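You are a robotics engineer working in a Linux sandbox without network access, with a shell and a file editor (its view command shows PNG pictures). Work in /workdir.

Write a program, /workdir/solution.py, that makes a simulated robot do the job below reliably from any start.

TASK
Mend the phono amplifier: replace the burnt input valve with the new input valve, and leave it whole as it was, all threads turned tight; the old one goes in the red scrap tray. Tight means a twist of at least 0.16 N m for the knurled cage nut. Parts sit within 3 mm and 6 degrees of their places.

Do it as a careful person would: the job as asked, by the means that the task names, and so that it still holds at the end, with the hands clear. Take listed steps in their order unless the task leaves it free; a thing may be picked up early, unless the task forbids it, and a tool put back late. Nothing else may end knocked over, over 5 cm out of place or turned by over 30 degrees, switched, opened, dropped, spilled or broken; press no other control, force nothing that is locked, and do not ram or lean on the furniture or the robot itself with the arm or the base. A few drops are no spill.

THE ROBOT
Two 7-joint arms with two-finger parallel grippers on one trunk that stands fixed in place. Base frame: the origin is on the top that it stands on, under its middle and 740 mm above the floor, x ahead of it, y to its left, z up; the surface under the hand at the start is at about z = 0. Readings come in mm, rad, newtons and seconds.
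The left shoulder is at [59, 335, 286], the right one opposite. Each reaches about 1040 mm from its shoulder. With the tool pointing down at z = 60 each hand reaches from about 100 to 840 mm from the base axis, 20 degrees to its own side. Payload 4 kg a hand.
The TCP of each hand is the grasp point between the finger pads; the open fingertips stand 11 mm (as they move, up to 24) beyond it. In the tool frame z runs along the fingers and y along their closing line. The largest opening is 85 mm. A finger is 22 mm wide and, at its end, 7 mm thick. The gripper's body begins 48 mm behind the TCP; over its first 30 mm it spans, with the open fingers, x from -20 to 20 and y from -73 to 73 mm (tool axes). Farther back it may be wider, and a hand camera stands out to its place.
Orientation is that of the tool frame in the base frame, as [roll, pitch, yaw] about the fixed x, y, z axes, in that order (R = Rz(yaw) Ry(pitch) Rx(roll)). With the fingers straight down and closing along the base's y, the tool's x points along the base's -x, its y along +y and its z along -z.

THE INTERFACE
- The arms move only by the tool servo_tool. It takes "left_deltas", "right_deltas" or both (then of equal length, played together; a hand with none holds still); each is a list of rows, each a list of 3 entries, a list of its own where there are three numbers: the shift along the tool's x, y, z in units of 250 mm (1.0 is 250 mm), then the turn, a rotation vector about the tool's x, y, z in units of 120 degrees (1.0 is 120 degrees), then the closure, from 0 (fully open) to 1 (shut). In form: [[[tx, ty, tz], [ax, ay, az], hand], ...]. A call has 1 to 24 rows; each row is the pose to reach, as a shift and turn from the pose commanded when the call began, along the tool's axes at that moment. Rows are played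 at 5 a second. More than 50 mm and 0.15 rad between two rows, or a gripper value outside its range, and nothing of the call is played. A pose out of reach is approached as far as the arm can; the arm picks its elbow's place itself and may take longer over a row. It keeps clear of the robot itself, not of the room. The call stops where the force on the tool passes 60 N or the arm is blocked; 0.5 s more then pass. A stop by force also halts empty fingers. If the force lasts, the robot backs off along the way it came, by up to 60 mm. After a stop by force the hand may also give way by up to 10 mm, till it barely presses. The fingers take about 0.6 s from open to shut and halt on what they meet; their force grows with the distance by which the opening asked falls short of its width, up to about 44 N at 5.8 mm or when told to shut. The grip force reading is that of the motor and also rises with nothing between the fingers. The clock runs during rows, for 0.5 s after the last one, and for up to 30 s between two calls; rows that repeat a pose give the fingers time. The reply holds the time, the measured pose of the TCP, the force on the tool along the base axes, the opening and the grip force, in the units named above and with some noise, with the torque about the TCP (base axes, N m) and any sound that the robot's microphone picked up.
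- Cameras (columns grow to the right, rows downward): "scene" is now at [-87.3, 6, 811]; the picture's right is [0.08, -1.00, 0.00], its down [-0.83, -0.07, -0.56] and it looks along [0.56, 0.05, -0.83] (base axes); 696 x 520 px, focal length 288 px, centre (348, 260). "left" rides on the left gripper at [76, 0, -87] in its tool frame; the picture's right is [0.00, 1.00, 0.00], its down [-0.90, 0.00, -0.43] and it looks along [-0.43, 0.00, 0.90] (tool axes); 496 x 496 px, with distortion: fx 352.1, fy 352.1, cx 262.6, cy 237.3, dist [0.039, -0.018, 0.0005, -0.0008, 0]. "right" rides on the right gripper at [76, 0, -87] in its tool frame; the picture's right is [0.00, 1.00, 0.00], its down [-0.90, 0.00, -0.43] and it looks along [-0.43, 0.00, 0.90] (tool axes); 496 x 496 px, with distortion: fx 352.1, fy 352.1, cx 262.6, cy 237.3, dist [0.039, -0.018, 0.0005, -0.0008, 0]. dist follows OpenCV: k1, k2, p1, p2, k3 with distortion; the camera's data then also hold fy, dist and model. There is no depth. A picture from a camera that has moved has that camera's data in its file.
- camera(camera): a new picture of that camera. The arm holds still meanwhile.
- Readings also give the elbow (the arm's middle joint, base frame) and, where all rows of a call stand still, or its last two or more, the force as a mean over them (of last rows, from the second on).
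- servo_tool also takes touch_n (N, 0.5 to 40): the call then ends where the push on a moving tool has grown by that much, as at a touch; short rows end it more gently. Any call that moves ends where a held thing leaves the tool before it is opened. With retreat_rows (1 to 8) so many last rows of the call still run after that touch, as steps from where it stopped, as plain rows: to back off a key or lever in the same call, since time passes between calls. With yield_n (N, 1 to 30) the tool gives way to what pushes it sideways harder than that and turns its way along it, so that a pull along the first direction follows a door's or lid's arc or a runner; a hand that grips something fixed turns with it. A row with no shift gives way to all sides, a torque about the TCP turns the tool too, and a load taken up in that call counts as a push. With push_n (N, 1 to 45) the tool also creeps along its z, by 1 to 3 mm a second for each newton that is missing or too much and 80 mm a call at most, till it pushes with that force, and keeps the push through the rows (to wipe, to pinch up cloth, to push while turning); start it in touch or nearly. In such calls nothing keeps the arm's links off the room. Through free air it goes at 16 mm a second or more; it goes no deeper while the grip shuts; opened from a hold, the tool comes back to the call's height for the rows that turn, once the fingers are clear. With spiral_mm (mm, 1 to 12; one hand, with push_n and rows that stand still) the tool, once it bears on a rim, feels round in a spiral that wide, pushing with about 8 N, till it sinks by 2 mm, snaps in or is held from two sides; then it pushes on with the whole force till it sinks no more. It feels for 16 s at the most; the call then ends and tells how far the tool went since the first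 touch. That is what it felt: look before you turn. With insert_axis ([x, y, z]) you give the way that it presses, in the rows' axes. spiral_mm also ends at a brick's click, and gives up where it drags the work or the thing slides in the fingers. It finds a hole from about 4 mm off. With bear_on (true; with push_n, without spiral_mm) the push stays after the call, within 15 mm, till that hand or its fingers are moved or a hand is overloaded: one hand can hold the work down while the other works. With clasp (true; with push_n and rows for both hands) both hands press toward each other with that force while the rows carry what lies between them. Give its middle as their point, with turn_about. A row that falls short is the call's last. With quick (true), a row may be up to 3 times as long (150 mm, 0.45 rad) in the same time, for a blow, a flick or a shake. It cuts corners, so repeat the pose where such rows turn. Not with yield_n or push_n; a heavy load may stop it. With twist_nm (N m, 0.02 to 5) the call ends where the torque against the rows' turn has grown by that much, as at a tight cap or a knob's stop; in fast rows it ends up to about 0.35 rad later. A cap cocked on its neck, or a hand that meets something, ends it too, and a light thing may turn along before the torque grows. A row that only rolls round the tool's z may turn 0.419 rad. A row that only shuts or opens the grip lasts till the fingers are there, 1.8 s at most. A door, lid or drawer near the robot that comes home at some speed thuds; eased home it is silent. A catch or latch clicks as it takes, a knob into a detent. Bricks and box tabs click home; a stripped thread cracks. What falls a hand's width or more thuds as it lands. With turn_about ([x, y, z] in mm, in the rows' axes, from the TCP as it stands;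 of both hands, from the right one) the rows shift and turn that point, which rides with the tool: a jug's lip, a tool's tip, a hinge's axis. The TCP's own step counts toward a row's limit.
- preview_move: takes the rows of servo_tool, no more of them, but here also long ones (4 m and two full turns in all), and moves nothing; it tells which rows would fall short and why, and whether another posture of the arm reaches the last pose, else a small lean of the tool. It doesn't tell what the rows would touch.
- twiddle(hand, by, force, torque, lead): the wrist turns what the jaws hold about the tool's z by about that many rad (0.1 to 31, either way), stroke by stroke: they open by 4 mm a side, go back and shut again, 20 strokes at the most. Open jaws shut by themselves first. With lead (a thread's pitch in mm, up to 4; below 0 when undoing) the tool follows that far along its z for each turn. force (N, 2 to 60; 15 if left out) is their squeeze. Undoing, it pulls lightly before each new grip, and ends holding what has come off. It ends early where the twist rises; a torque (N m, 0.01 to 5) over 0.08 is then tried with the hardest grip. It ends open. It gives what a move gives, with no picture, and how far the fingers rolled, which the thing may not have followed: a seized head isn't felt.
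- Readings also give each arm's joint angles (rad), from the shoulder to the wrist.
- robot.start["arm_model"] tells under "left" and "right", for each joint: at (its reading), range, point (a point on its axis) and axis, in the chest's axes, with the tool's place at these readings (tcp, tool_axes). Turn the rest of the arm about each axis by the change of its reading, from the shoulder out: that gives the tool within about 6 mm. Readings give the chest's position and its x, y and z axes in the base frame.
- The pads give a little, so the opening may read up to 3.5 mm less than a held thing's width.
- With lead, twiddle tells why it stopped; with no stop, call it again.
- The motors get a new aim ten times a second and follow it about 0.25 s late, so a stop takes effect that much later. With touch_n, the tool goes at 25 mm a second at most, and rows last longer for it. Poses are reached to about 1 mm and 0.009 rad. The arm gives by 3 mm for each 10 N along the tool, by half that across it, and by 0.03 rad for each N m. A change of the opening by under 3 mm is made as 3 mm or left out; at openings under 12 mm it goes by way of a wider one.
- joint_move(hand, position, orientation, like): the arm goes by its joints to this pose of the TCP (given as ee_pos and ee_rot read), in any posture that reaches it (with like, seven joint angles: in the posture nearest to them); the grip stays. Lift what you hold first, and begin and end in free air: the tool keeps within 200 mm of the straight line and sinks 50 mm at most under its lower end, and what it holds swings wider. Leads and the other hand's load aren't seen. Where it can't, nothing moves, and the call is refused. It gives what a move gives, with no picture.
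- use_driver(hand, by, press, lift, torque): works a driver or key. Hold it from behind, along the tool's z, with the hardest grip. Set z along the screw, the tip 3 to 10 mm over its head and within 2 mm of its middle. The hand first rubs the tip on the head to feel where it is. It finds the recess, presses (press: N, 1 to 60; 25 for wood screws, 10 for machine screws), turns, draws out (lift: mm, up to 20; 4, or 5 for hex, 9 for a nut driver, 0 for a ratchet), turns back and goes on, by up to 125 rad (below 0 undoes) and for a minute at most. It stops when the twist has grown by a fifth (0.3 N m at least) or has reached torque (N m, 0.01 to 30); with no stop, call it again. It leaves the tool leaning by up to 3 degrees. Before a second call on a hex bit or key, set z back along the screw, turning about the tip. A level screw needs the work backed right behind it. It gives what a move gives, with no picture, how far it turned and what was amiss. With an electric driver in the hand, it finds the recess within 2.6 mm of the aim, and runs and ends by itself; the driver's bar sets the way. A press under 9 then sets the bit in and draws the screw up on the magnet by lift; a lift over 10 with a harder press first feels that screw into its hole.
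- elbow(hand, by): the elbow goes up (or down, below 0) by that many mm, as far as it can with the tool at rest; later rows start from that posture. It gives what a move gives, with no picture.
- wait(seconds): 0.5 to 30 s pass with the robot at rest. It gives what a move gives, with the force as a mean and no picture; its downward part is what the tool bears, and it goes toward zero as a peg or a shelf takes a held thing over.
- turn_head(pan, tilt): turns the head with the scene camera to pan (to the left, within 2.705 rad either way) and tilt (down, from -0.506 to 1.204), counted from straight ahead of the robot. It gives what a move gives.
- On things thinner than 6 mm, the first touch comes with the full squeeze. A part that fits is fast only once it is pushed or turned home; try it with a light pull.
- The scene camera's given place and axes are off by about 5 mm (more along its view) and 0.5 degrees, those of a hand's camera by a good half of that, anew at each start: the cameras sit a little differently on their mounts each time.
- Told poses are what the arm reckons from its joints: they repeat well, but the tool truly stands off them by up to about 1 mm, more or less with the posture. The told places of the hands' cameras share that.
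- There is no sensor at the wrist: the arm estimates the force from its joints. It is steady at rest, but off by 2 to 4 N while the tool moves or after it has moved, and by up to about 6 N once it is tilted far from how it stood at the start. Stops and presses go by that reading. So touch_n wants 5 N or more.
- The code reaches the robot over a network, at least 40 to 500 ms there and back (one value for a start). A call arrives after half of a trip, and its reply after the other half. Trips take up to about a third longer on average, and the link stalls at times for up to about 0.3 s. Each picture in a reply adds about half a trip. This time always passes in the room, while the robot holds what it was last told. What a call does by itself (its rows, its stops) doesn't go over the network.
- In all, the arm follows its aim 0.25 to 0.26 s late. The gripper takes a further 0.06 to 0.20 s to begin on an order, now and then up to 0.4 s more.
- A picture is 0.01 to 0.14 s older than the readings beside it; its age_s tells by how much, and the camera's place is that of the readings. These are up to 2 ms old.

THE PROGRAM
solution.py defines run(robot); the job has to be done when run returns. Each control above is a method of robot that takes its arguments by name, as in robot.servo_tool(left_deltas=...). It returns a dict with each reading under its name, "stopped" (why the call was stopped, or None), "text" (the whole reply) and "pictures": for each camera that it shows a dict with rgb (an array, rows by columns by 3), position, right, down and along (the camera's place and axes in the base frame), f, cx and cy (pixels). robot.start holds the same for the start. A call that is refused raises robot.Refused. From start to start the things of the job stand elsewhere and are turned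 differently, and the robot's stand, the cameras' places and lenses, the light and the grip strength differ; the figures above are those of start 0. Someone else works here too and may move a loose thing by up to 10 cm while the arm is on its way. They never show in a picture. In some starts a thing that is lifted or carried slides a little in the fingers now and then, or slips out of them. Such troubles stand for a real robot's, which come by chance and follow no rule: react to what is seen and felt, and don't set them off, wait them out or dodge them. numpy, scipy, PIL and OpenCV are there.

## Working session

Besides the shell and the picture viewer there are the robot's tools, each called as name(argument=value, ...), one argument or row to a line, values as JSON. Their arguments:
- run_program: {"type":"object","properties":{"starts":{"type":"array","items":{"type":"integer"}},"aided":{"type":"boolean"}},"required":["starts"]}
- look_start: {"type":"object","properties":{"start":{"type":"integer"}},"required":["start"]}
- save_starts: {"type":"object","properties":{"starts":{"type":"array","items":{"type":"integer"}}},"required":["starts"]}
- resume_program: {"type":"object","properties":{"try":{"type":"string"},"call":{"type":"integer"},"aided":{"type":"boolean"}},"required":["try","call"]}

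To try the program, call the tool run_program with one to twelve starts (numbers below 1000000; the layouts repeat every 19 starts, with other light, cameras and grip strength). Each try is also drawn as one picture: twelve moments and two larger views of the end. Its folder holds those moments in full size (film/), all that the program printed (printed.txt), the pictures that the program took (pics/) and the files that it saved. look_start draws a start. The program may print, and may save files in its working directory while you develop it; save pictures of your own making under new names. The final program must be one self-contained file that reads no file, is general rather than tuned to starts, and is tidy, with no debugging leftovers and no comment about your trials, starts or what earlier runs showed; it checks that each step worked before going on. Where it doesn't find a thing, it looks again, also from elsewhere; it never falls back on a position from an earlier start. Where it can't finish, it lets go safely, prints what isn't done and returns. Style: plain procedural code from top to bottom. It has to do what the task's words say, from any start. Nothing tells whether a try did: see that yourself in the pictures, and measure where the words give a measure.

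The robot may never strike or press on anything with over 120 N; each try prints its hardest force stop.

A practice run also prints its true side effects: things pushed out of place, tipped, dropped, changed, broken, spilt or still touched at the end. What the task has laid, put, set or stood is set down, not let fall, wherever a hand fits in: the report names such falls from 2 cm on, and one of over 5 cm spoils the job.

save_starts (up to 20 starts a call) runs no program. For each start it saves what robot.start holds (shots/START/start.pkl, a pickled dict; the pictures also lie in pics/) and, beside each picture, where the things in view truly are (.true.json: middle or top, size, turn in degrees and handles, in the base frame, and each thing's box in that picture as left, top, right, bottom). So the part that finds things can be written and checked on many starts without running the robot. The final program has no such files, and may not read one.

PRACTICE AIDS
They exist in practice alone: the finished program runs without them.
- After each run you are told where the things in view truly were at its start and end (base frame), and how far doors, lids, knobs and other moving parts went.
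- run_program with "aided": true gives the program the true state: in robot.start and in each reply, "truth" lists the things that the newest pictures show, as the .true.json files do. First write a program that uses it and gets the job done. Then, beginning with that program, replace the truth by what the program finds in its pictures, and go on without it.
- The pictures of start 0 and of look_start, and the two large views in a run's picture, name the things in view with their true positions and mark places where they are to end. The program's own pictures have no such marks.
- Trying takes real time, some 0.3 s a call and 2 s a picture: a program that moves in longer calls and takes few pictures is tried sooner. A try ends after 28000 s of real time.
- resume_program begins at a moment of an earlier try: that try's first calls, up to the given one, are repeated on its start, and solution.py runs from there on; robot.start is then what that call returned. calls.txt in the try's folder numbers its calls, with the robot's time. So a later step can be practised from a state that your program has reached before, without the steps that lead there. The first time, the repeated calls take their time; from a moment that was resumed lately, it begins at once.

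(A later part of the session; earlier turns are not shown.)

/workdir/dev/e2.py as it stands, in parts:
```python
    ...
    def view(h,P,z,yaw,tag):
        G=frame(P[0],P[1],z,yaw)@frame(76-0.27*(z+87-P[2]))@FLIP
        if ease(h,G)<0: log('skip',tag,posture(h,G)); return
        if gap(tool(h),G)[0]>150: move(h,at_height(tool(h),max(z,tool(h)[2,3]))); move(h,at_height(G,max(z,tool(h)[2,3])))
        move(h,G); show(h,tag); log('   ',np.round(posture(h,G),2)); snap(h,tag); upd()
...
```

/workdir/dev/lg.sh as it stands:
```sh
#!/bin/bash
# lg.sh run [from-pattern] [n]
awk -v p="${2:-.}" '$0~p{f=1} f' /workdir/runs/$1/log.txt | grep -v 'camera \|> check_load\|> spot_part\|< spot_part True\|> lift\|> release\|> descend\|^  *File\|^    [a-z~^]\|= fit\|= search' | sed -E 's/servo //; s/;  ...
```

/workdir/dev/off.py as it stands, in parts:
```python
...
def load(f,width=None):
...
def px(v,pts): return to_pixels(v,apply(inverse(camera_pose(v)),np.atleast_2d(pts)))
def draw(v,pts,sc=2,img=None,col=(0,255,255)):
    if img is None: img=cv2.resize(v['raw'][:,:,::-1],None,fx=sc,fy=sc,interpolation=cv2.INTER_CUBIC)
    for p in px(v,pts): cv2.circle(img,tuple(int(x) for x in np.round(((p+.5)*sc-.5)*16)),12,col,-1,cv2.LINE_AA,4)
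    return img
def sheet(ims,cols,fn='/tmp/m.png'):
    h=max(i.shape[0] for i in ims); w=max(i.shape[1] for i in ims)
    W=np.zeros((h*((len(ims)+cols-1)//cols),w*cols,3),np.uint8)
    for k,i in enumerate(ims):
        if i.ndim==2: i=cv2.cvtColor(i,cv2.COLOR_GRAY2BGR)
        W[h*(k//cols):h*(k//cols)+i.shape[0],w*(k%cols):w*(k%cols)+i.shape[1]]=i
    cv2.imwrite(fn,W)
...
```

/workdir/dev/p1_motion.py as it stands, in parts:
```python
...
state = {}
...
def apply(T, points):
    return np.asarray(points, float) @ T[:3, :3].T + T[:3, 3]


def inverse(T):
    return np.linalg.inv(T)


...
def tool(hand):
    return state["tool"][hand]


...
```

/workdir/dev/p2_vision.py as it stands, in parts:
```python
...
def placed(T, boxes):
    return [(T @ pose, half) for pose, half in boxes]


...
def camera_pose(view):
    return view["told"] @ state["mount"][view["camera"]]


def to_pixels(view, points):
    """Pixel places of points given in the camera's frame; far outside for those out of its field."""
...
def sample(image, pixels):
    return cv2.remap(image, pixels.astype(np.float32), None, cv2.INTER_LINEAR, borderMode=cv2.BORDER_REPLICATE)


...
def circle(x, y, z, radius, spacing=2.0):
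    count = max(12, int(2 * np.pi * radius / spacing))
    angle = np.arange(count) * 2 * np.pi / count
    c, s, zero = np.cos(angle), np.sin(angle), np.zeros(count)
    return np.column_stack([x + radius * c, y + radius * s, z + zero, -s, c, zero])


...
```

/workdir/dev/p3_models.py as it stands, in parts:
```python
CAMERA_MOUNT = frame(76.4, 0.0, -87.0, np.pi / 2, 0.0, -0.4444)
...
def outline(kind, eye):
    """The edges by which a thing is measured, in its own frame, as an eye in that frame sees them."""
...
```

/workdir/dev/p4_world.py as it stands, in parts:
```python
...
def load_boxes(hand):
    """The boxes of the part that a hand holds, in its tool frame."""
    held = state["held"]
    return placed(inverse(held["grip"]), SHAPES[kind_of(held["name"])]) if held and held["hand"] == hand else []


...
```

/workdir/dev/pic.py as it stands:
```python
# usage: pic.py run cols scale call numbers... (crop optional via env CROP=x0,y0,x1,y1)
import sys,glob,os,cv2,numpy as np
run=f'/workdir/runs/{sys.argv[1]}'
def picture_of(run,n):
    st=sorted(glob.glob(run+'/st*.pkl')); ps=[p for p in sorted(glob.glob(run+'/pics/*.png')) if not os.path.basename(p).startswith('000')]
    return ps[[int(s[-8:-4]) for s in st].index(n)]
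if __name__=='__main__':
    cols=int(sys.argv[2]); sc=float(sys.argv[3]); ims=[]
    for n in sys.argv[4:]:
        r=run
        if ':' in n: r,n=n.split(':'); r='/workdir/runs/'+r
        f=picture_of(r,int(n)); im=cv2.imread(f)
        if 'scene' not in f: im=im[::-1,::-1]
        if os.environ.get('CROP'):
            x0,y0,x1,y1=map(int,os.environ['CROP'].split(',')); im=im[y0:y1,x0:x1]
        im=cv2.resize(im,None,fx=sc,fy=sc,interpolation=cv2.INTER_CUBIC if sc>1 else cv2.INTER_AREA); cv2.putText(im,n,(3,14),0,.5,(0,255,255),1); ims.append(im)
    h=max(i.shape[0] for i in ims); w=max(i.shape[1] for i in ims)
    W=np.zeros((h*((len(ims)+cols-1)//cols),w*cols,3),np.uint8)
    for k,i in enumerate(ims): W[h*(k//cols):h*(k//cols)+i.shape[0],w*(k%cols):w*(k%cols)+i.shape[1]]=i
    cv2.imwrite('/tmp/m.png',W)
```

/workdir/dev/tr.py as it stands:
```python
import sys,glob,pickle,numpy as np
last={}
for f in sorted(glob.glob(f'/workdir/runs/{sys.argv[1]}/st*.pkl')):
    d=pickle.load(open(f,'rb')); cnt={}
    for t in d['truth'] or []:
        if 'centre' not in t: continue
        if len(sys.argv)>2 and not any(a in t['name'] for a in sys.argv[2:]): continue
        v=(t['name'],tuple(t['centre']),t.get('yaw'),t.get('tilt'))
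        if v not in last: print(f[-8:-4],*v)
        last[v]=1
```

```bash
cd /workdir/dev; W=260 ./lg.sh 013_start2 "> refit new" 190
```

```text
> refit new valve
 = choose_grip new valve (left,[0,0,3][0,0,0]^) 
 > grasp new valve left [0,0,3][0,0,0]^
  #159 t521 l 23  [578,37.7,120.7][75.5,0,0] F [0,-0.1,0.8] Tz 0.04 w 36.3 g 0.1 q [-0.6,0.5,1] el38 
   = measure new valve ([578.7,38.2,63][75.6,0,0],0.55) 
  #161 t525 l 4 {'touch_n': 9} [578.7,39,66.1][75.6,0,-0.1] F [0.6,-1.1,1.1] Tz -0.1 w 36.3 g 0.0 q [-0.5,0.5,1] el35 
  #163 t527 l 1  [578.7,39.1,66.4][75.6,0,-0.1] F [0.5,-1.1,1.4] Tz -0.11 w 20.5 g 31.2 q [-0.5,0.5,1] el35 
 < grasp [0.2,0,3.4][0,0,0]^
  #164 t529 l 6  [578.5,39,91.9][75.6,0,-0.1] F [0.4,0.5,0.9] Tz -0.15 w 20.5 g 30.7 q [-0.6,0.5,1] el36 
 #166 t535 l 21  [254.1,-162.3,165.3][8.1,-0.1,-0.3] F [-0.1,-0.3,1.9] Tz -0.07 w 20.5 g 30.7 q [-0.9,0.6,1.3] el44 
   in hand [-0.2,0,-3.4][0,0,0]
 = measure amp ([304.2,-156.3,0.3][8,0,0],0.95) 
 = measure socket ([304.5,-156.2,0][8,0,0],0.99) 
  #168 t539 l 8 {'touch_n': 6} [254.5,-163.4,124.2][8.1,-0.1,0.2] F [-1.1,0.9,0.9] Tz -0.07 w 20.5 g 30.6 q [-0.8,0.7,1.3] el42 
 < descend -0.22
   in hand [-0.2,0,-3.4][0,0,0]
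 = measure amp ([304,-156.5,0.1][8,0,0],0.93) 
  #170 t543 l 9 {'touch_n': 6} [254.7,-163.1,116][8.1,-0.2,0] F [-0.6,-0.4,2.4] Tz -0.12 w 20.5 g 31.0 q [-0.8,0.7,1.3] el41 ["stop 8 touch"]
 < descend 5.58
 #171 t560 l 5 {'push_n': 25,'spiral_mm': 3} [253.4,-162.8,112.6][7.8,-0.5,-0.3] F [3.6,-2.3,6] Tz -0.12 w 20.5 g 31.5 q [-0.8,0.7,1.3] el41 ['the left tool went since the first touch: [-1.3,0.2,-3]']
   in hand [-0.2,0,-3.4][0,0,0]
  #173 t563 l 1  [253.3,-162.7,112.5][7.8,-0.6,-0.3] F [0,-1.6,0.8] Tz -0.16 w 36.3 g 0.0 q [-0.8,0.7,1.3] el41 
  #174 t564 l 4  [250.4,-162.3,164.2][7.8,-0.1,-0.3] F [0.5,0.2,1] Tz -0.1 w 36.3 g 0.1 q [-0.8,0.6,1.3] el45 
  = measure amp ([304.3,-156.3,0.3][8,0,0],0.95) 
> refit shield
 = choose_grip shield (left,[0,0,3][0,0,0]^) 
 > grasp shield left [0,0,3][0,0,0]^
  #176 t567 l 4  [284,-261.8,132.5][16,-0.2,0.3] F [-1.8,0.5,1.8] Tz -0.17 w 45.3 g 0.1 q [-0.7,0.6,1.3] el32 
  #177 t569 elbow l 0 {'by': 28.605096875821943} [284.1,-262,132.4][15.9,-0.2,0.2] F [1.1,0.4,0.9] Tz -0.09 w 45.3 g 0.0 q [-0.4,0.3,1.5] el35 
   = measure shield ([283.2,-263.4,74.8][15.6,0,0],0.51) 
  #179 t573 l 4 {'touch_n': 9} [282.4,-262.8,77.6][15.5,-0.1,-0.2] F [0.7,-0.9,1.8] Tz -0.08 w 45.3 g 0.0 q [-0.4,0.3,1.5] el32 
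  #181 t576 l 1  [282.5,-262.9,78][15.5,-0.1,-0.3] F [0.7,-0.9,1.8] Tz -0.1 w 29.7 g 26.9 q [-0.4,0.3,1.5] el32 
 < grasp [0.1,0,3.1][-0.1,0,-0.2]^
  #182 t578 l 6  [281.8,-262.8,103.2][15.5,-0.1,-0.3] F [0.6,0.4,-0.4] Tz -0.26 w 29.7 g 27.9 q [-0.4,0.3,1.5] el34 
 #184 t581 l 8  [265.4,-202.5,211.1][10.9,0.2,-0.2] F [0.1,-0.6,0.4] Tz -0.06 w 29.7 g 27.3 q [-0.4,0.3,1.6] el48 
 #185 t583 l 4  [253.6,-163.1,191.1][7.7,0.6,-0.4] F [-0.3,0,1.1] Tz -0.05 w 29.7 g 27.5 q [-0.5,0.3,1.6] el52 
   in hand [1,-0.4,-4.4][0.1,-0.4,0.5]
 = measure amp ([304.3,-156.4,0.2][8,0,0],0.94) 
  #187 t588 l 12 {'touch_n': 6} [253,-162.6,128.6][8.3,0.1,-0.4] F [0.3,0.1,2.1] Tz -0.04 w 29.7 g 23.8 q [-0.4,0.3,1.5] el48 ["stop 8 touch"]
 < descend 7.42
 #188 t602 l 5 {'push_n': 25,'spiral_mm': 3} [256.8,-162,82.9][8.4,1.1,0] F [-0.9,-0.1,2.2] Tz -0.08 w 28.8 g 24.0 q [-0.4,0.4,1.5] el44 ['the left tool went since the first touch: [3.9,0.5,-45.8]','heard: snap','stop 5 (left hand): it sank and bears again,or 
   in hand [1,-0.4,-4.4][0.1,-0.4,0.5]
  #190 t604 l 1  [256.8,-162,82.9][8.4,1.1,0] F [-0.3,-0.6,1.5] Tz -0.07 w 45.5 g 0.1 q [-0.4,0.4,1.5] el44 
  #191 t606 l 4  [257.9,-162.1,138.4][8.4,1.1,-0.1] F [0.5,-0.4,1] Tz -0.15 w 45.5 g 0.0 q [-0.5,0.3,1.6] el48 
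  = measure amp ([304.1,-156.4,0.3][8,0,0],0.94) 
  = measure shield ([255.4,-163.2,116.6][8,0,0],0.45) 
 < spot_part False
> refit bar
 = choose_grip bar (left,[0,0,13][180,0,0]^) 
 > grasp bar left [0,0,13][180,0,0]^
  #193 t613 l 24  [381.3,32.1,177.7][167.9,-0.3,0.4] F [0.5,-0.7,0.6] Tz -0.09 w 41.6 g 0.1 q [0.2,-0.1,-0.4] el64 
  #194 t616 l 12  [426.9,102.9,92.5][-134.6,0.1,-0.3] F [0.3,0,0.8] Tz -0.14 w 41.6 g 0.0 q [0.4,-0.3,-1] el56 
   = measure bar ([426.6,102.2,23.8][45.5,0,0],0.97) 
  #196 t620 l 4 {'touch_n': 9} [426.1,103,37][-134.6,0.4,0.1] F [-0.6,-0.6,1.1] Tz -0.01 w 41.6 g 0.1 q [0.4,-0.4,-1] el50 
  #198 t622 l 1  [426,102.9,36.9][-134.6,0.4,0.2] F [-0.4,-0.1,1] Tz -0.02 w 26.0 g 26.9 q [0.4,-0.4,-1] el50 
 < grasp [-0.1,0,13.5][179.8,0.4,0.1]^
  #199 t625 l 6  [426.4,102.5,62.3][-134.6,0.4,0.2] F [-1,0.4,0] Tz -0.18 w 26.0 g 27.1 q [0.4,-0.4,-1] el53 
 #201 t630 l 17  [303.5,-156,184.2][-172,0.4,0.2] F [0.4,0.6,-0.1] Tz -0.17 w 26.0 g 27.9 q [0.3,-0.2,-1.1] el52 
   in hand [-0.1,-0.2,-13.6][-180,0.5,0.1]
 = measure amp ([304.8,-155.9,0][8,0,0],0.95) 
  #203 t634 l 7 {'touch_n': 6} [303.9,-155.9,158.8][-171.9,0.4,0.2] F [-0.5,0.1,0.3] Tz -0.08 w 26.0 g 27.3 q [0.3,-0.2,-1.1] el51 
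 < descend -0.37
   in hand [0,-0.2,-13.6][180,0.5,0.1]
 = measure amp ([304.7,-156,0.2][8,0,0],0.94) 
  #205 t637 l 9 {'touch_n': 6} [304.2,-154.9,142.2][-172.2,0.6,0.1] F [-0.4,0.8,1.2] Tz -0.11 w 26.0 g 27.5 q [0.3,-0.2,-1.1] el50 ["stop 9 touch"]
 < descend 3.00
 #206 t655 l 5 {'push_n': 8,'spiral_mm': 3} [305.1,-155,138][-170.9,0.9,0.7] F [3,-2.1,8.5] Tz -0.34 w 26.0 g 27.4 q [0.2,-0.2,-1.1] el50 ['the left tool went since the first touch: [0.3,0.4,-2.3]']
   in hand [0.4,-0.2,-12.5][179.4,0.9,0.1]
  #208 t658 l 1  [305.1,-154.9,137.8][-170.9,0.9,0.7] F [-0.8,-0.5,0] Tz -0.11 w 42.1 g 0.0 q [0.2,-0.2,-1.1] el50 
  #209 t659 l 4  [301.1,-153.1,187.5][-170.4,1,0.2] F [-0.6,-1,0.1] Tz -0.04 w 42.1 g 0.1 q [0.3,-0.2,-1.2] el53 
  = measure amp ([304.7,-156,0.3][8,0,0],0.95) 
  = measure bar ([305.3,-155.6,125.7][8.4,0,0],0.96) 
> refit cage
 = choose_grip cage (left,[0,0,7][180,0,0]^) 
 > grasp cage left [0,0,7][180,0,0]^
  #211 t663 l 8  [478,-4.1,141.6][165.4,0,0] F [-0.7,1,1.5] Tz -0.13 w 69.9 g 0.0 q [0.1,-0.1,-0.3] el51 
   = measure cage ([478.4,-5.6,80.3][-14.9,0,0],0.91) 
  #213 t666 l 4 {'touch_n': 9} [477.7,-5,86.9][165.5,0.1,-0.1] F [0.4,-0.6,0.6] Tz -0.05 w 69.9 g 0.0 q [0.1,-0.1,-0.3] el46 
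  #215 t669 l 1  [477.7,-5,87.8][165,0.2,-0.1] F [-0.2,0.1,0.6] Tz -0.05 w 54.1 g 32.2 q [0.1,-0.1,-0.3] el47 
 < grasp [-0.3,0,7.4][-179.6,0,-0.1]^
  #216 t671 l 6  [478.2,-4.8,113][165,0.2,-0.1] F [-0.7,1.1,-0.3] Tz -0.14 w 54.1 g 31.2 q [0.1,-0.1,-0.3] el49 
 #218 t676 l 17  [304.9,-156.8,226][-171.8,0,0.2] F [-0.7,0.2,-0.7] Tz -0.01 w 54.1 g 31.8 q [0.2,-0.1,-1.2] el54 
   in hand [-0.3,-0.2,-7.4][-179.9,0.2,-0.1]
 = measure amp ([304.3,-155.7,0][8,0,0],0.95) 
  #220 t681 l 10 {'touch_n': 6} [303.9,-155.3,154.8][-172.4,0.6,-0.3] F [0,-0.1,0.1] Tz -0.12 w 54.1 g 31.9 q [0.2,-0.1,-1.1] el51 
 < descend -0.59
   in hand [-0.3,-0.2,-7.4][-179.9,0.2,-0.1]
 = measure amp ([304.6,-155.7,-0.1][8,0,0],0.96) 
  #222 t686 l 9 {'touch_n': 6} [304.2,-155.6,135.4][-171.8,0.1,0.1] F [-0.5,-0.7,1.9] Tz -0.03 w 54.1 g 31.8 q [0.2,-0.1,-1.1] el49 ["stop 9 touch"]
 < descend 0.01
   in hand [-0.3,-0.2,-7.3][-179.9,0.2,-0.1]
  #224 t688 l 1  [304.2,-155.6,135.4][-171.9,0.1,0.1] F [-0.4,-0.9,0.9] Tz 0.0 w 69.7 g 0.0 q [0.2,-0.1,-1.1] el49 
  #225 t690 l 4  [303.7,-155,191][-171.9,0.1,0.2] F [0.4,0.2,0.1] Tz -0.18 w 69.7 g 0.0 q [0.2,-0.1,-1.2] el53 
  = measure amp ([304.4,-155.9,0.1][8,0,0],0.96) 
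  = measure cage ([304.8,-156,128.3][8.2,0,0],0.84) 
> refit first nut
 = choose_grip first nut (left,[0,0,14][0,0,0]^) 
 > grasp first nut left [0,0,14][0,0,0]^
  #227 t694 l 11  [318.3,12.7,92.1][165.7,0.2,-0.2] F [0,0.1,1.3] Tz -0.01 w 39.6 g 0.0 q [0.1,-0.1,-0.6] el59 
   = measure first nut ([318.8,12.6,23.2][165.6,0,0],0.99) 
  #229 t698 l 4 {'touch_n': 9} [318.5,13,36.6][165.6,-0.2,0] F [-0.3,0,1.4] Tz -0.19 w 39.6 g 0.1 q [0.1,-0.1,-0.6] el52 
  #231 t700 l 1  [318.6,12.9,37][165.3,-0.1,0] F [-0.9,0.6,1.1] Tz -0.12 w 23.9 g 31.1 q [0.1,-0.1,-0.6] el52 
 < grasp [-0.6,0,13.8][0.1,-0.3,0]^
  #232 t702 l 6  [319.1,13,62.5][165.3,-0.1,0] F [0.5,-0.7,-0.8] Tz -0.26 w 23.9 g 31.5 q [0.1,-0.1,-0.6] el56 
 #234 t707 l 15  [217.5,-167.8,192.9][-143.6,0.2,0] F [-0.1,0.9,0.4] Tz -0.12 w 23.9 g 31.4 q [0.3,-0.2,-1.8] el55 
   in hand [0.6,-0.1,-14.2][-0.1,0.3,0]
 = measure amp ([304.6,-156.6,0][7.9,0,0],0.95) 
  #236 t710 l 7 {'touch_n': 6} [217.1,-168.3,170.3][-143.7,0,0] F [0,-1,0.8] Tz -0.02 w 23.9 g 30.7 q [0.3,-0.2,-1.8] el54 
 < descend -0.33
   in hand [0.8,-0.1,-14.5][-0.1,0,0]
 = measure amp ([304.1,-156.5,0][7.8,0,0],0.95) 
  #238 t714 l 9 {'touch_n': 6} [217.2,-167.4,158.7][-143.7,0,0] F [-0.1,0.7,1.1] Tz -0.03 w 23.9 g 31.6 q [0.3,-0.2,-1.8] el53 ["stop 8 touch"]
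 < descend 3.77
   in hand [1.1,-0.1,-14.7][-0.1,-0.2,0]
 #240 t728 l 23 {'push_n': 6} [217.4,-167.3,156][-143.8,0,0.1] F [-0.9,0.5,0.5] Tz -0.03 w 32.9 g 0.2 q [0.2,-0.2,-1.8] el53 
 #242 t737 l 23 {'twist_nm': 0.15} [217.7,-167.3,155.8][-143.9,0.2,0.1] F [-0.7,0.2,0] Tz -0.14 w 32.4 g 0.2 q [1,-0.7,-1.3] el42 
 #243 t742 l 23 {'twist_nm': 0.15} [216.4,-168.6,154.8][54.6,0.3,-0.3] F [-1.3,-0.8,0.3] Tz -0.08 w 22.3 g 21.8 q [-0.6,0.4,0.6] el49 ['stop 9 (left hand): the torque grew by the amount asked; the commanded pose is now the measured one']
 #244 t803 twidd l 0 {'by': 31,'lead': 0.8,'force': 15,'torque': 0.24} [216.9,-167.9,153.2][-96,0,-0.6] F [-0.7,1.2,-0.3] Tz -0.09 w 34.0 g 0.1 q [-1.1,0.8,2.9] el38 ['fingers rolled: 15.184','strokes: 6']
 #245 t876 twidd l 0 {'by': 31,'lead': 0.8,'force': 15,'torque': 0.24} [217.3,-167.6,152][84.9,0.1,0.9] F [-0.2,0.2,0.4] Tz 0.01 w 33.1 g 0.1 q [-0.3,0.2,0.2] el51 ['fingers rolled: 12.392','strokes: 7','stopped: the twist at the wrist rose to the torque asked
  #246 t878 l 1  [217.3,-167.6,152.1][84.9,0.1,0.9] F [-0.3,0.3,0.2] Tz 0.01 w 39.1 g 0.0 q [-0.3,0.2,0.2] el51 
  #247 t880 l 4  [217.9,-168.1,208.2][84.9,0.2,0.8] F [-1.3,-0.4,1] Tz -0.15 w 39.1 g 0.1 q [-0.4,0.2,0.2] el55 
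  = measure amp ([304.5,-156.4,0][7.9,0,0],0.98) 
  = measure first nut ([217.6,-168.6,140.4][7.9,0,0],0.90) 
> refit second nut
 = choose_grip second nut (left,[0,0,14][0,0,0]^) 
 > grasp second nut left [0,0,14][0,0,0]^
  #249 t884 l 15  [458.1,-124.6,92.6][165.6,0.1,0.2] F [0.2,0.7,-0.1] Tz -0.11 w 39.1 g 0.1 q [0,0,-0.6] el39 
   = measure second nut ([458.2,-125,23.2][165.6,0,0],0.97) 
  #251 t888 l 4 {'touch_n': 9} [457.9,-124,37.1][165.6,0,-0.2] F [0.7,-0.3,0.9] Tz -0.04 w 39.1 g 0.0 q [0,0,-0.6] el35 
  #253 t891 l 1  [457.8,-124.3,37.4][165.6,0,-0.2] F [0.6,-0.1,0.7] Tz -0.02 w 22.1 g 23.9 q [0,0,-0.6] el35 
 < grasp [-0.1,0,14.4][0,-0.1,-0.2]^
  #254 t893 l 6  [457.8,-124.3,62.3][165.6,0,-0.2] F [0.9,-0.5,-0.2] Tz -0.06 w 22.1 g 23.1 q [0,0,-0.6] el37 
 #256 t896 l 8  [444.4,-127.6,194.4][179.3,0.1,0] F [0.6,0.4,0.3] Tz -0.03 w 22.1 g 23.4 q [0.1,0,-0.8] el46 
 #257 t899 l 8  [391.5,-145,193.8][-126.6,0.2,-0.4] F [-0.6,0.6,1.8] Tz -0.12 w 22.1 g 23.8 q [0.3,-0.2,-1.8] el47 
   in hand [0.2,-0.2,-14.5][0,0.6,0.2]
 = measure amp ([304.4,-155,0.1][7.9,0,0],0.94) 
  #259 t902 l 7 {'touch_n': 6} [392.1,-142.1,170.7][-126.2,-0.2,-0.2] F [-0.5,-0.4,1.1] Tz -0.07 w 22.1 g 23.7 q [0.3,-0.2,-1.8] el47 
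 < descend -0.17
   in hand [0.2,-0.2,-14.5][0,0.4,0.2]
 = measure amp ([304.6,-155,0.2][7.9,0,0],0.86) 
  #261 t905 l 9 {'touch_n': 6} [391.3,-142.3,159.1][-126.2,-0.6,0.1] F [0.7,1.2,1.2] Tz -0.01 w 22.1 g 23.6 q [0.3,-0.2,-1.8] el46 ["stop 6 touch"]
 < descend 4.23
   in hand [0.2,-0.2,-14.5][0,0.8,0.2]
 #263 t919 l 23 {'push_n': 6} [391.2,-142.2,157.5][-126.2,-0.7,0] F [-0.1,0.4,0.1] Tz -0.02 w 32.4 g 0.1 q [0.3,-0.2,-1.8] el46 
 #265 t929 l 23 {'twist_nm': 0.15} [391.1,-142.3,157][-126.1,-0.6,0.1] F [0.2,0.6,1.1] Tz -0.06 w 32.0 g 0.1 q [1.1,-0.8,-1.3] el35 
 #266 t937 l 23 {'twist_nm': 0.15} [391.1,-142.1,155.8][-126.2,-0.4,0.2] F [1.1,1.8,2.2] Tz 0.02 w 32.4 g 0.1 q [1.1,-0.9,-1.3] el34 
 #267 t945 l 23 {'twist_nm': 0.15} [391,-142.4,155.5][-126.3,-0.6,0.2] F [-0.1,0.1,0.1] Tz -0.13 w 32.0 g 0.0 q [1.1,-0.8,-1.4] el35 
 #268 t952 l 23 {'twist_nm': 0.15} [390.8,-142.5,155.2][48,0.6,0] F [-0.8,-0.3,0.3] Tz -0.09 w 23.7 g 30.1 q [-0.6,0.4,1] el42 ['stop 10 (left hand): the torque grew by the amount asked; the commanded pose is now the measured one']
 #269 t1011 twidd l 0 {'by': 31,'lead': 0.8,'force': 15,'torque': 0.24} [391.8,-142.7,154.6][-61.9,0.5,-0.6] F [-0.1,0.6,1.4] Tz -0.08 w 35.2 g 0.0 q [-0.9,0.7,2.8] el37 ['fingers rolled: 14.486','strokes: 6']
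 #270 t1050 twidd l 0 {'by': 31,'lead': 0.8,'force': 15,'torque': 0.24} [391.8,-142.2,154.2][43.3,0.4,0.5] F [0.2,0,1.4] Tz -0.06 w 34.5 g 0.1 q [-0.5,0.4,1.2] el43 ['fingers rolled: 5.393','strokes: 4','stopped: the twist at the wrist rose to the torque asked
  #271 t1051 l 1  [391.8,-142.2,154.1][43.3,0.4,0.5] F [0.2,0,1.6] Tz -0.06 w 39.1 g 0.1 q [-0.5,0.4,1.2] el43 
  #272 t1053 l 4  [392.5,-142.3,209.7][43.3,0.4,0.4] F [-0.6,-0.1,-0.3] Tz -0.03 w 39.1 g 0.2 q [-0.5,0.3,1.2] el46 
  = measure amp ([304.5,-155.1,0][7.9,0,0],0.96) 
  = measure second nut ([391.5,-143.2,140.4][7.9,0,0],0.94) 
#274 t1060 l 24  [321,365.6,400.4][171.2,0,0.1] F [-0.4,-0.4,0.6] Tz -0.13 w 39.1 g 0.0 q [0.1,0,0.3] el82 
#275 t1062 l 8  [290.1,590.4,400.6][-131.8,0,-0.2] F [0.2,-0.4,0.4] Tz -0.07 w 39.1 g 0.1 q [0.5,0,0.1] el85 
mounts {'left': '[-2.3,-0.9,-2.2][0.4,-0.2,-0.1]','right': '[-0.6,-0.6,1.5][-0.5,0.1,-0.1]','scene': '[0,0,0][0,0,0]'}
```

```bash
cd /workdir/dev; python tr.py 013_start2 new | tail -22; python tr.py 013_start13 new; python tr.py 013_start4 new shield; W=260 ./lg.sh 013_start4 "> refit new" 45
```

```text
0006 new input valve (501.0, -75.0, 21.0) 173.0 92
0045 new input valve (500.0, -75.0, 46.0) 172.0 92
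0050 new input valve (579.0, 36.0, 66.0) -28.0 1
0058 new input valve (578.0, 39.0, 37.0) -28.0 0
0165 new input valve (578.0, 39.0, 62.0) -28.0 1
0167 new input valve (254.0, -162.0, 136.0) -95.0 1
0169 new input valve (254.0, -163.0, 95.0) -95.0 1
0172 new input valve (254.0, -163.0, 85.0) -94.0 2
0175 new input valve (251.0, -164.0, 85.0) -94.0 9
0189 new input valve (255.0, -163.0, 87.0) -97.0 5
0207 new input valve (255.0, -163.0, 87.0) -96.0 5
0233 new input valve (255.0, -163.0, 87.0) -96.0 6
0239 new input valve (255.0, -163.0, 87.0) -97.0 6
0248 new input valve (255.0, -162.0, 87.0) -96.0 6
0006 new input valve (236.0, 103.0, 21.0) -4.0 92
0037 new input valve (213.0, 80.0, 22.0) 167.0 90
0006 new input valve (544.0, 15.0, 21.0) 42.0 92
0006 valve shield (512.0, -102.0, 85.0) 165.0 0
0043 new input valve (544.0, 14.0, 47.0) 42.0 92
0048 new input valve (710.0, -111.0, 47.0) -135.0 92
0057 new input valve (710.0, -110.0, 21.0) -134.0 92
0062 new input valve (709.0, -111.0, 46.0) -134.0 92
0067 new input valve (616.0, -15.0, 66.0) 33.0 2
0075 new input valve (614.0, -16.0, 37.0) 32.0 0
0152 valve shield (513.0, -103.0, 120.0) 166.0 0
0154 valve shield (616.0, -156.0, 68.0) 135.0 1
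0160 valve shield (617.0, -156.0, 43.0) 135.0 0
0182 new input valve (615.0, -16.0, 62.0) 32.0 1
0185 new input valve (513.0, -102.0, 136.0) 63.0 1
0187 new input valve (513.0, -102.0, 95.0) 63.0 1
0190 new input valve (512.0, -102.0, 81.0) 66.0 0
> refit new valve
 = choose_grip new valve (right,[0,0,3][0,0,0]^) 
 > grasp new valve right [0,0,3][0,0,0]^
  #175 t498 r 24  [523.9,21.5,140][178.7,-5.6,-5.2] F [-1.7,0,1.2] Tz -0.14 w 36.4 g 0.0 q [0.6,-0.6,-0.3] el41 
  #176 t500 r 9  [613.3,-13.9,121.2][134.9,-0.1,0] F [-2,0.3,1.3] Tz 0.18 w 36.4 g 0.0 q [0.7,-0.6,-1] el31 
   = measure new valve ([613.5,-15.3,63][135.1,0,0],0.49) 
  #178 t503 r 4 {'touch_n': 9} [613.1,-15.2,66][135.4,-0.1,0] F [-1,0.8,1.7] Tz 0.01 w 36.4 g 0.0 q [0.7,-0.7,-0.9] el28 
  #180 t505 r 1  [613.2,-15.2,66][135.4,-0.1,0] F [-0.8,0.8,1.8] Tz 0.02 w 20.4 g 24.2 q [0.7,-0.7,-0.9] el28 
 < grasp [0,0,3][0.3,-0.1,0]^
  #181 t507 r 6  [614,-15.4,91.1][135.4,-0.1,0] F [-0.8,-1.6,1.9] Tz -0.11 w 20.4 g 24.3 q [0.7,-0.7,-0.9] el29 
 #183 t510 r 8  [561,-58.1,205][150.7,0.2,-0.2] F [0.5,0.4,0.9] Tz 0.1 w 20.4 g 24.4 q [0.8,-0.5,-0.7] el45 
 #184 t511 r 6  [511.9,-101.6,164.5][165.7,-0.4,0.1] F [-0.7,-1.2,3.3] Tz -0.02 w 20.4 g 24.2 q [0.7,-0.5,-0.3] el51 
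   in hand [0,0,-3][-0.3,0.1,0]
 = measure amp ([463.2,-89,-0.2][165.7,0,0],0.93) 
 = measure socket ([463,-89,0][165.7,0,0],0.99) 
  #186 t515 r 8 {'touch_n': 6} [511.2,-101.7,124.3][166.2,0.1,0] F [-0.6,-1.3,3] Tz 0.2 w 20.4 g 23.7 q [0.7,-0.5,-0.3] el48 
 < descend 0.26
   in hand [0,0,-3][-0.3,0.1,0]
 = measure amp ([463.7,-89.2,-0.2][165.6,0,0],0.94) 
  #188 t518 r 9 {'touch_n': 6} [511.9,-101.1,116.1][166.2,-0.4,0] F [-0.9,-0.2,3.4] Tz 0.04 w 20.4 g 24.6 q [0.7,-0.5,-0.3] el48 ["stop 7 touch"]
 < descend 6.06
 #189 t533 r 5 {'push_n': 25,'spiral_mm': 3} [511,-101.7,107.9][167.2,-0.1,0.1] F [-1.3,0.3,3] Tz 0.22 w 20.4 g 24.1 q [0.6,-0.5,-0.3] el48 ['the right tool went since the first touch: [-1,-0.3,-7.5]','heard: snap','stop 5 (right hand): it sank and bears again
   in hand [0,0,-3][-0.3,0.1,0]
  #191 t534 r 1  [511,-101.8,107.8][167.2,-0.1,0.1] F [-1.1,-0.6,2.4] Tz 0.21 w 36.4 g 0.1 q [0.6,-0.5,-0.3] el48 
  #192 t536 r 4  [510.9,-101.7,163.3][167.2,-0.1,0.1] F [-0.8,-0.1,-0.3] Tz -0.04 w 36.4 g 0.0 q [0.7,-0.4,-0.3] el52 
  = measure amp ([463.3,-88.9,-0.2][165.8,0,0],0.91) 
> refit shield
 = choose_grip shield (right,[0,0,3][0,0,0]^) 
 > grasp shield right [0,0,3][0,0,0]^
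  #194 t540 r 10  [614.8,-155.3,131.7][135.1,0.2,0.2] F [-1,-1.2,0.5] Tz 0.12 w 45.6 g 0.1 q [0.7,-0.6,-0.7] el39 
  #195 t541 elbow r 0 {'by': 26.36935172543906} [614.9,-155.2,131.2][135.1,0.2,0.1] F [-2,-0.3,-0.4] Tz 0.16 w 45.6 g 0.1 q [0.4,-0.3,-0.9] el43 
   = measure shield ([615.9,-155.7,74.7][135.1,0,0],0.47) 
  < spot_part False
  !! Trouble the shield isn't where it was
 !! Trouble the shield isn't where it was
Traceback (most recent call last):
<run_path>.Trouble: the shield isn't where it was

mounts {'left': '[-1.2,1.5,-2.8][-0.8,0.3,0]','right': '[-2.7,2.8,-5.6][-0.1,0.2,0.1]','scene': '[0,0,0][0,0,0]'}
```

```bash
cd /workdir/dev; grep -n "camera" ../runs/013_start4/log.txt | tail -8 | awk '{print $2}' | tr '\n' ' '; CROP=110,90,360,400 python pic.py 013_start4 5 1.2 177 179 182 185 187 190 193 196 013_start2:178 013_start2:186 013_start2:189 013_start2:192 013_start2:160 013_start2:172 013_start2:175
```

```text
#177 #179 #182 #185 #187 #190 #193 #196 
```

View /tmp/m.png

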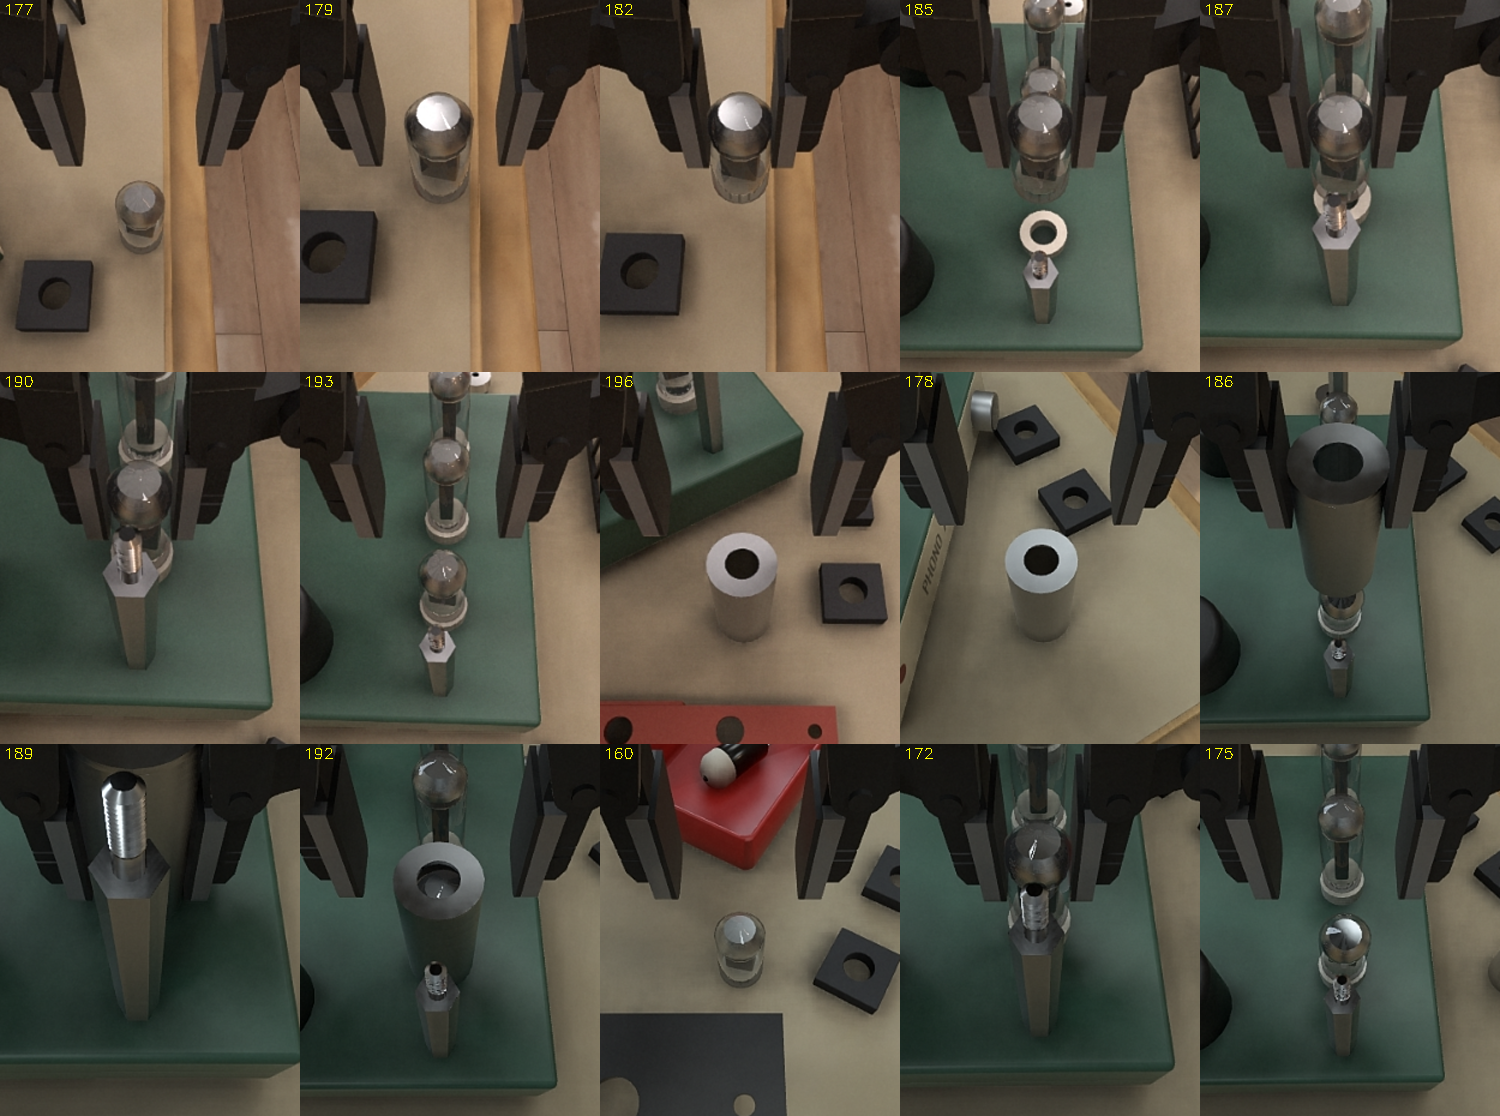

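```bash
cd /workdir/dev; cat >> off.py <<'E'
def at(run,n):
    """Restores the program's state at a picture and returns the view."""
    run=f'/workdir/runs/{run}'
    st=sorted(glob.glob(run+'/st*.pkl')); ps=[p for p in sorted(glob.glob(run+'/pics/*.png')) if not os.path.basename(p).startswith('000')]
    k=[int(s[-8:-4]) for s in st].index(n); d=pickle.load(open(st[k],'rb')); state.update(d); state.setdefault('skins',{})
    cam=d['camera']; v=load(ps[k],d['width'].get(cam,85)); v['truth']=d['truth']; v['load']=[]
    if cam!='scene':
        state['tool'][cam]=v['told']@inverse(CAMERA_MOUNT); v['load']=placed(tool(cam),load_boxes(cam))
    return v
def crop(v,centre,pts,r=55,sc=4):
    c=px(v,centre)[0].astype(int); im=draw(v,pts,sc); im=cv2.copyMakeBorder(im,*[r*sc]*4,0)
    return im[c[1]*sc:(c[1]+2*r)*sc,c[0]*sc:(c[0]+2*r)*sc][::-1,::-1].copy()
E
cat > t15.py <<'E'
from off import *
def horizon(z,R,eye):
    d=eye-[0,0,z]; L=np.linalg.norm(d); T=np.eye(4); T[:3,:3]=Rotation.align_vectors([d],[[0,0,1]])[0].as_matrix(); T[2,3]=z
    e=circle(0,0,R*R/L,R*np.sqrt(1-R*R/L/L),1.5); e=np.hstack([apply(T,e[:,:3]),e[:,3:]@T[:3,:3].T]); return e[e[:,2]>z]
ims=[]
for run,n in [('013_start4',177),('013_start4',179),('013_start4',182),('013_start4',185),('013_start2',160),('013_start2',162),('013_start2',165),('013_start2',167)]:
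    v=at(run,n); P=state['poses'].get('new valve'); 
    if P is None: P=tool(v['camera'])@inverse(state['held']['grip'])
    eye=apply(inverse(P),camera_pose(v)[:3,3]); e=np.vstack([outline('valve',eye),horizon(-10.25,10.25,eye)])
    ims.append(crop(v,apply(P,(0,0,-22)),apply(P,e[:,:3]),58,3))
sheet(ims,4)
E
python t15.py
```

```text
(no output)
```

View /tmp/m.png

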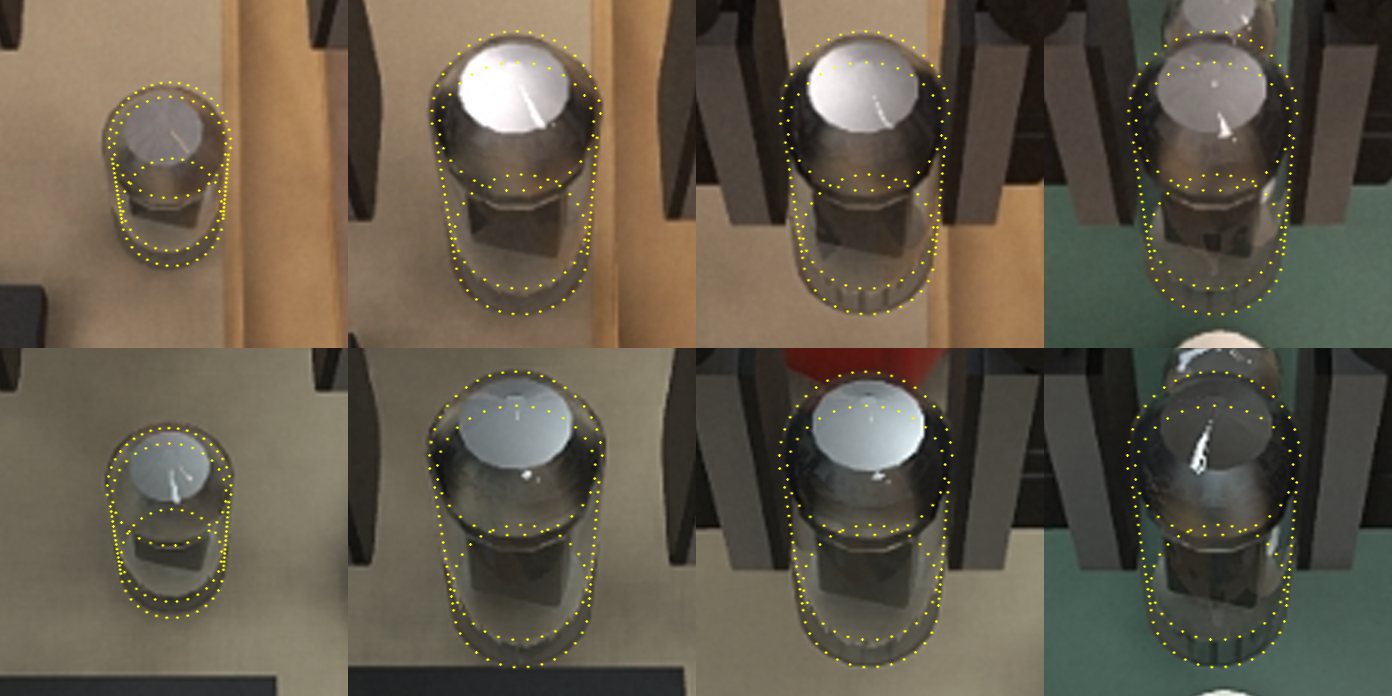

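```bash
cd /workdir/dev; cat > t16.py <<'E'
from off import *
V=[]
for run,n in [('013_start4',177),('013_start4',179),('013_start4',182),('013_start4',185),('013_start2',160),('013_start2',162),('013_start2',165),('013_start2',167)]:
    v=at(run,n); P=state['poses'].get('new valve')
    if P is None: P=tool(v['camera'])@inverse(state['held']['grip'])
    V.append((v,inverse(camera_pose(v))@P))
def sc(z,r,near):
    s=[]
    for v,C in V:
        eye=inverse(C)[:3,3]; e=circle(0,0,z,r,1.0)
        if near: e=e[e[:,:2]@eye[:2]>r*r]
        p=to_pixels(v,apply(C,e[:,:3])); t=to_pixels(v,apply(C,e[:,:3]+.1*e[:,3:]))-p; n=t[:,::-1]*[1,-1]/np.linalg.norm(t,axis=1,keepdims=True)
        g=np.linalg.norm(sample(v['lab'],(p+.6*n)[None])[0]-sample(v['lab'],(p-.6*n)[None])[0],axis=1); s.append(np.sqrt(g).mean())
    return np.mean(s)
for zs,rs,near in[((-5,0),(4,8),0),((-16,-8),(8,10.5),1),((-41,-34),(8,10.5),1),((-48,-42),(8.5,11),1)]:
    R=sorted([(round(sc(z,r,near),2),z,round(r,2)) for z in np.arange(*zs,.25) for r in np.arange(*rs,.2)])[::-1]
    print([tuple(map(float,x)) for x in R[:5]])
E
python t16.py
```

```text
[(2.9800000190734863, -3.75, 6.4), (2.950000047683716, -3.5, 6.4), (2.9100000858306885, -4.0, 6.4), (2.880000114440918, -3.75, 6.6), (2.859999895095825, -3.5, 6.6)]
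[(2.180000066757202, -16.0, 9.0), (2.1700000762939453, -15.75, 9.0), (2.1500000953674316, -15.0, 9.2), (2.1500000953674316, -15.5, 9.0), (2.140000104904175, -14.75, 9.2)]
[(1.75, -40.75, 8.6), (1.7400000095367432, -40.25, 8.8), (1.7400000095367432, -40.5, 8.6), (1.7400000095367432, -41.0, 8.6), (1.7400000095367432, -41.0, 8.4)]
[(2.2100000381469727, -44.25, 10.3), (2.2100000381469727, -44.5, 10.3), (2.2100000381469727, -44.75, 10.1), (2.2100000381469727, -45.0, 10.1), (2.200000047683716, -45.5, 9.9)]
```

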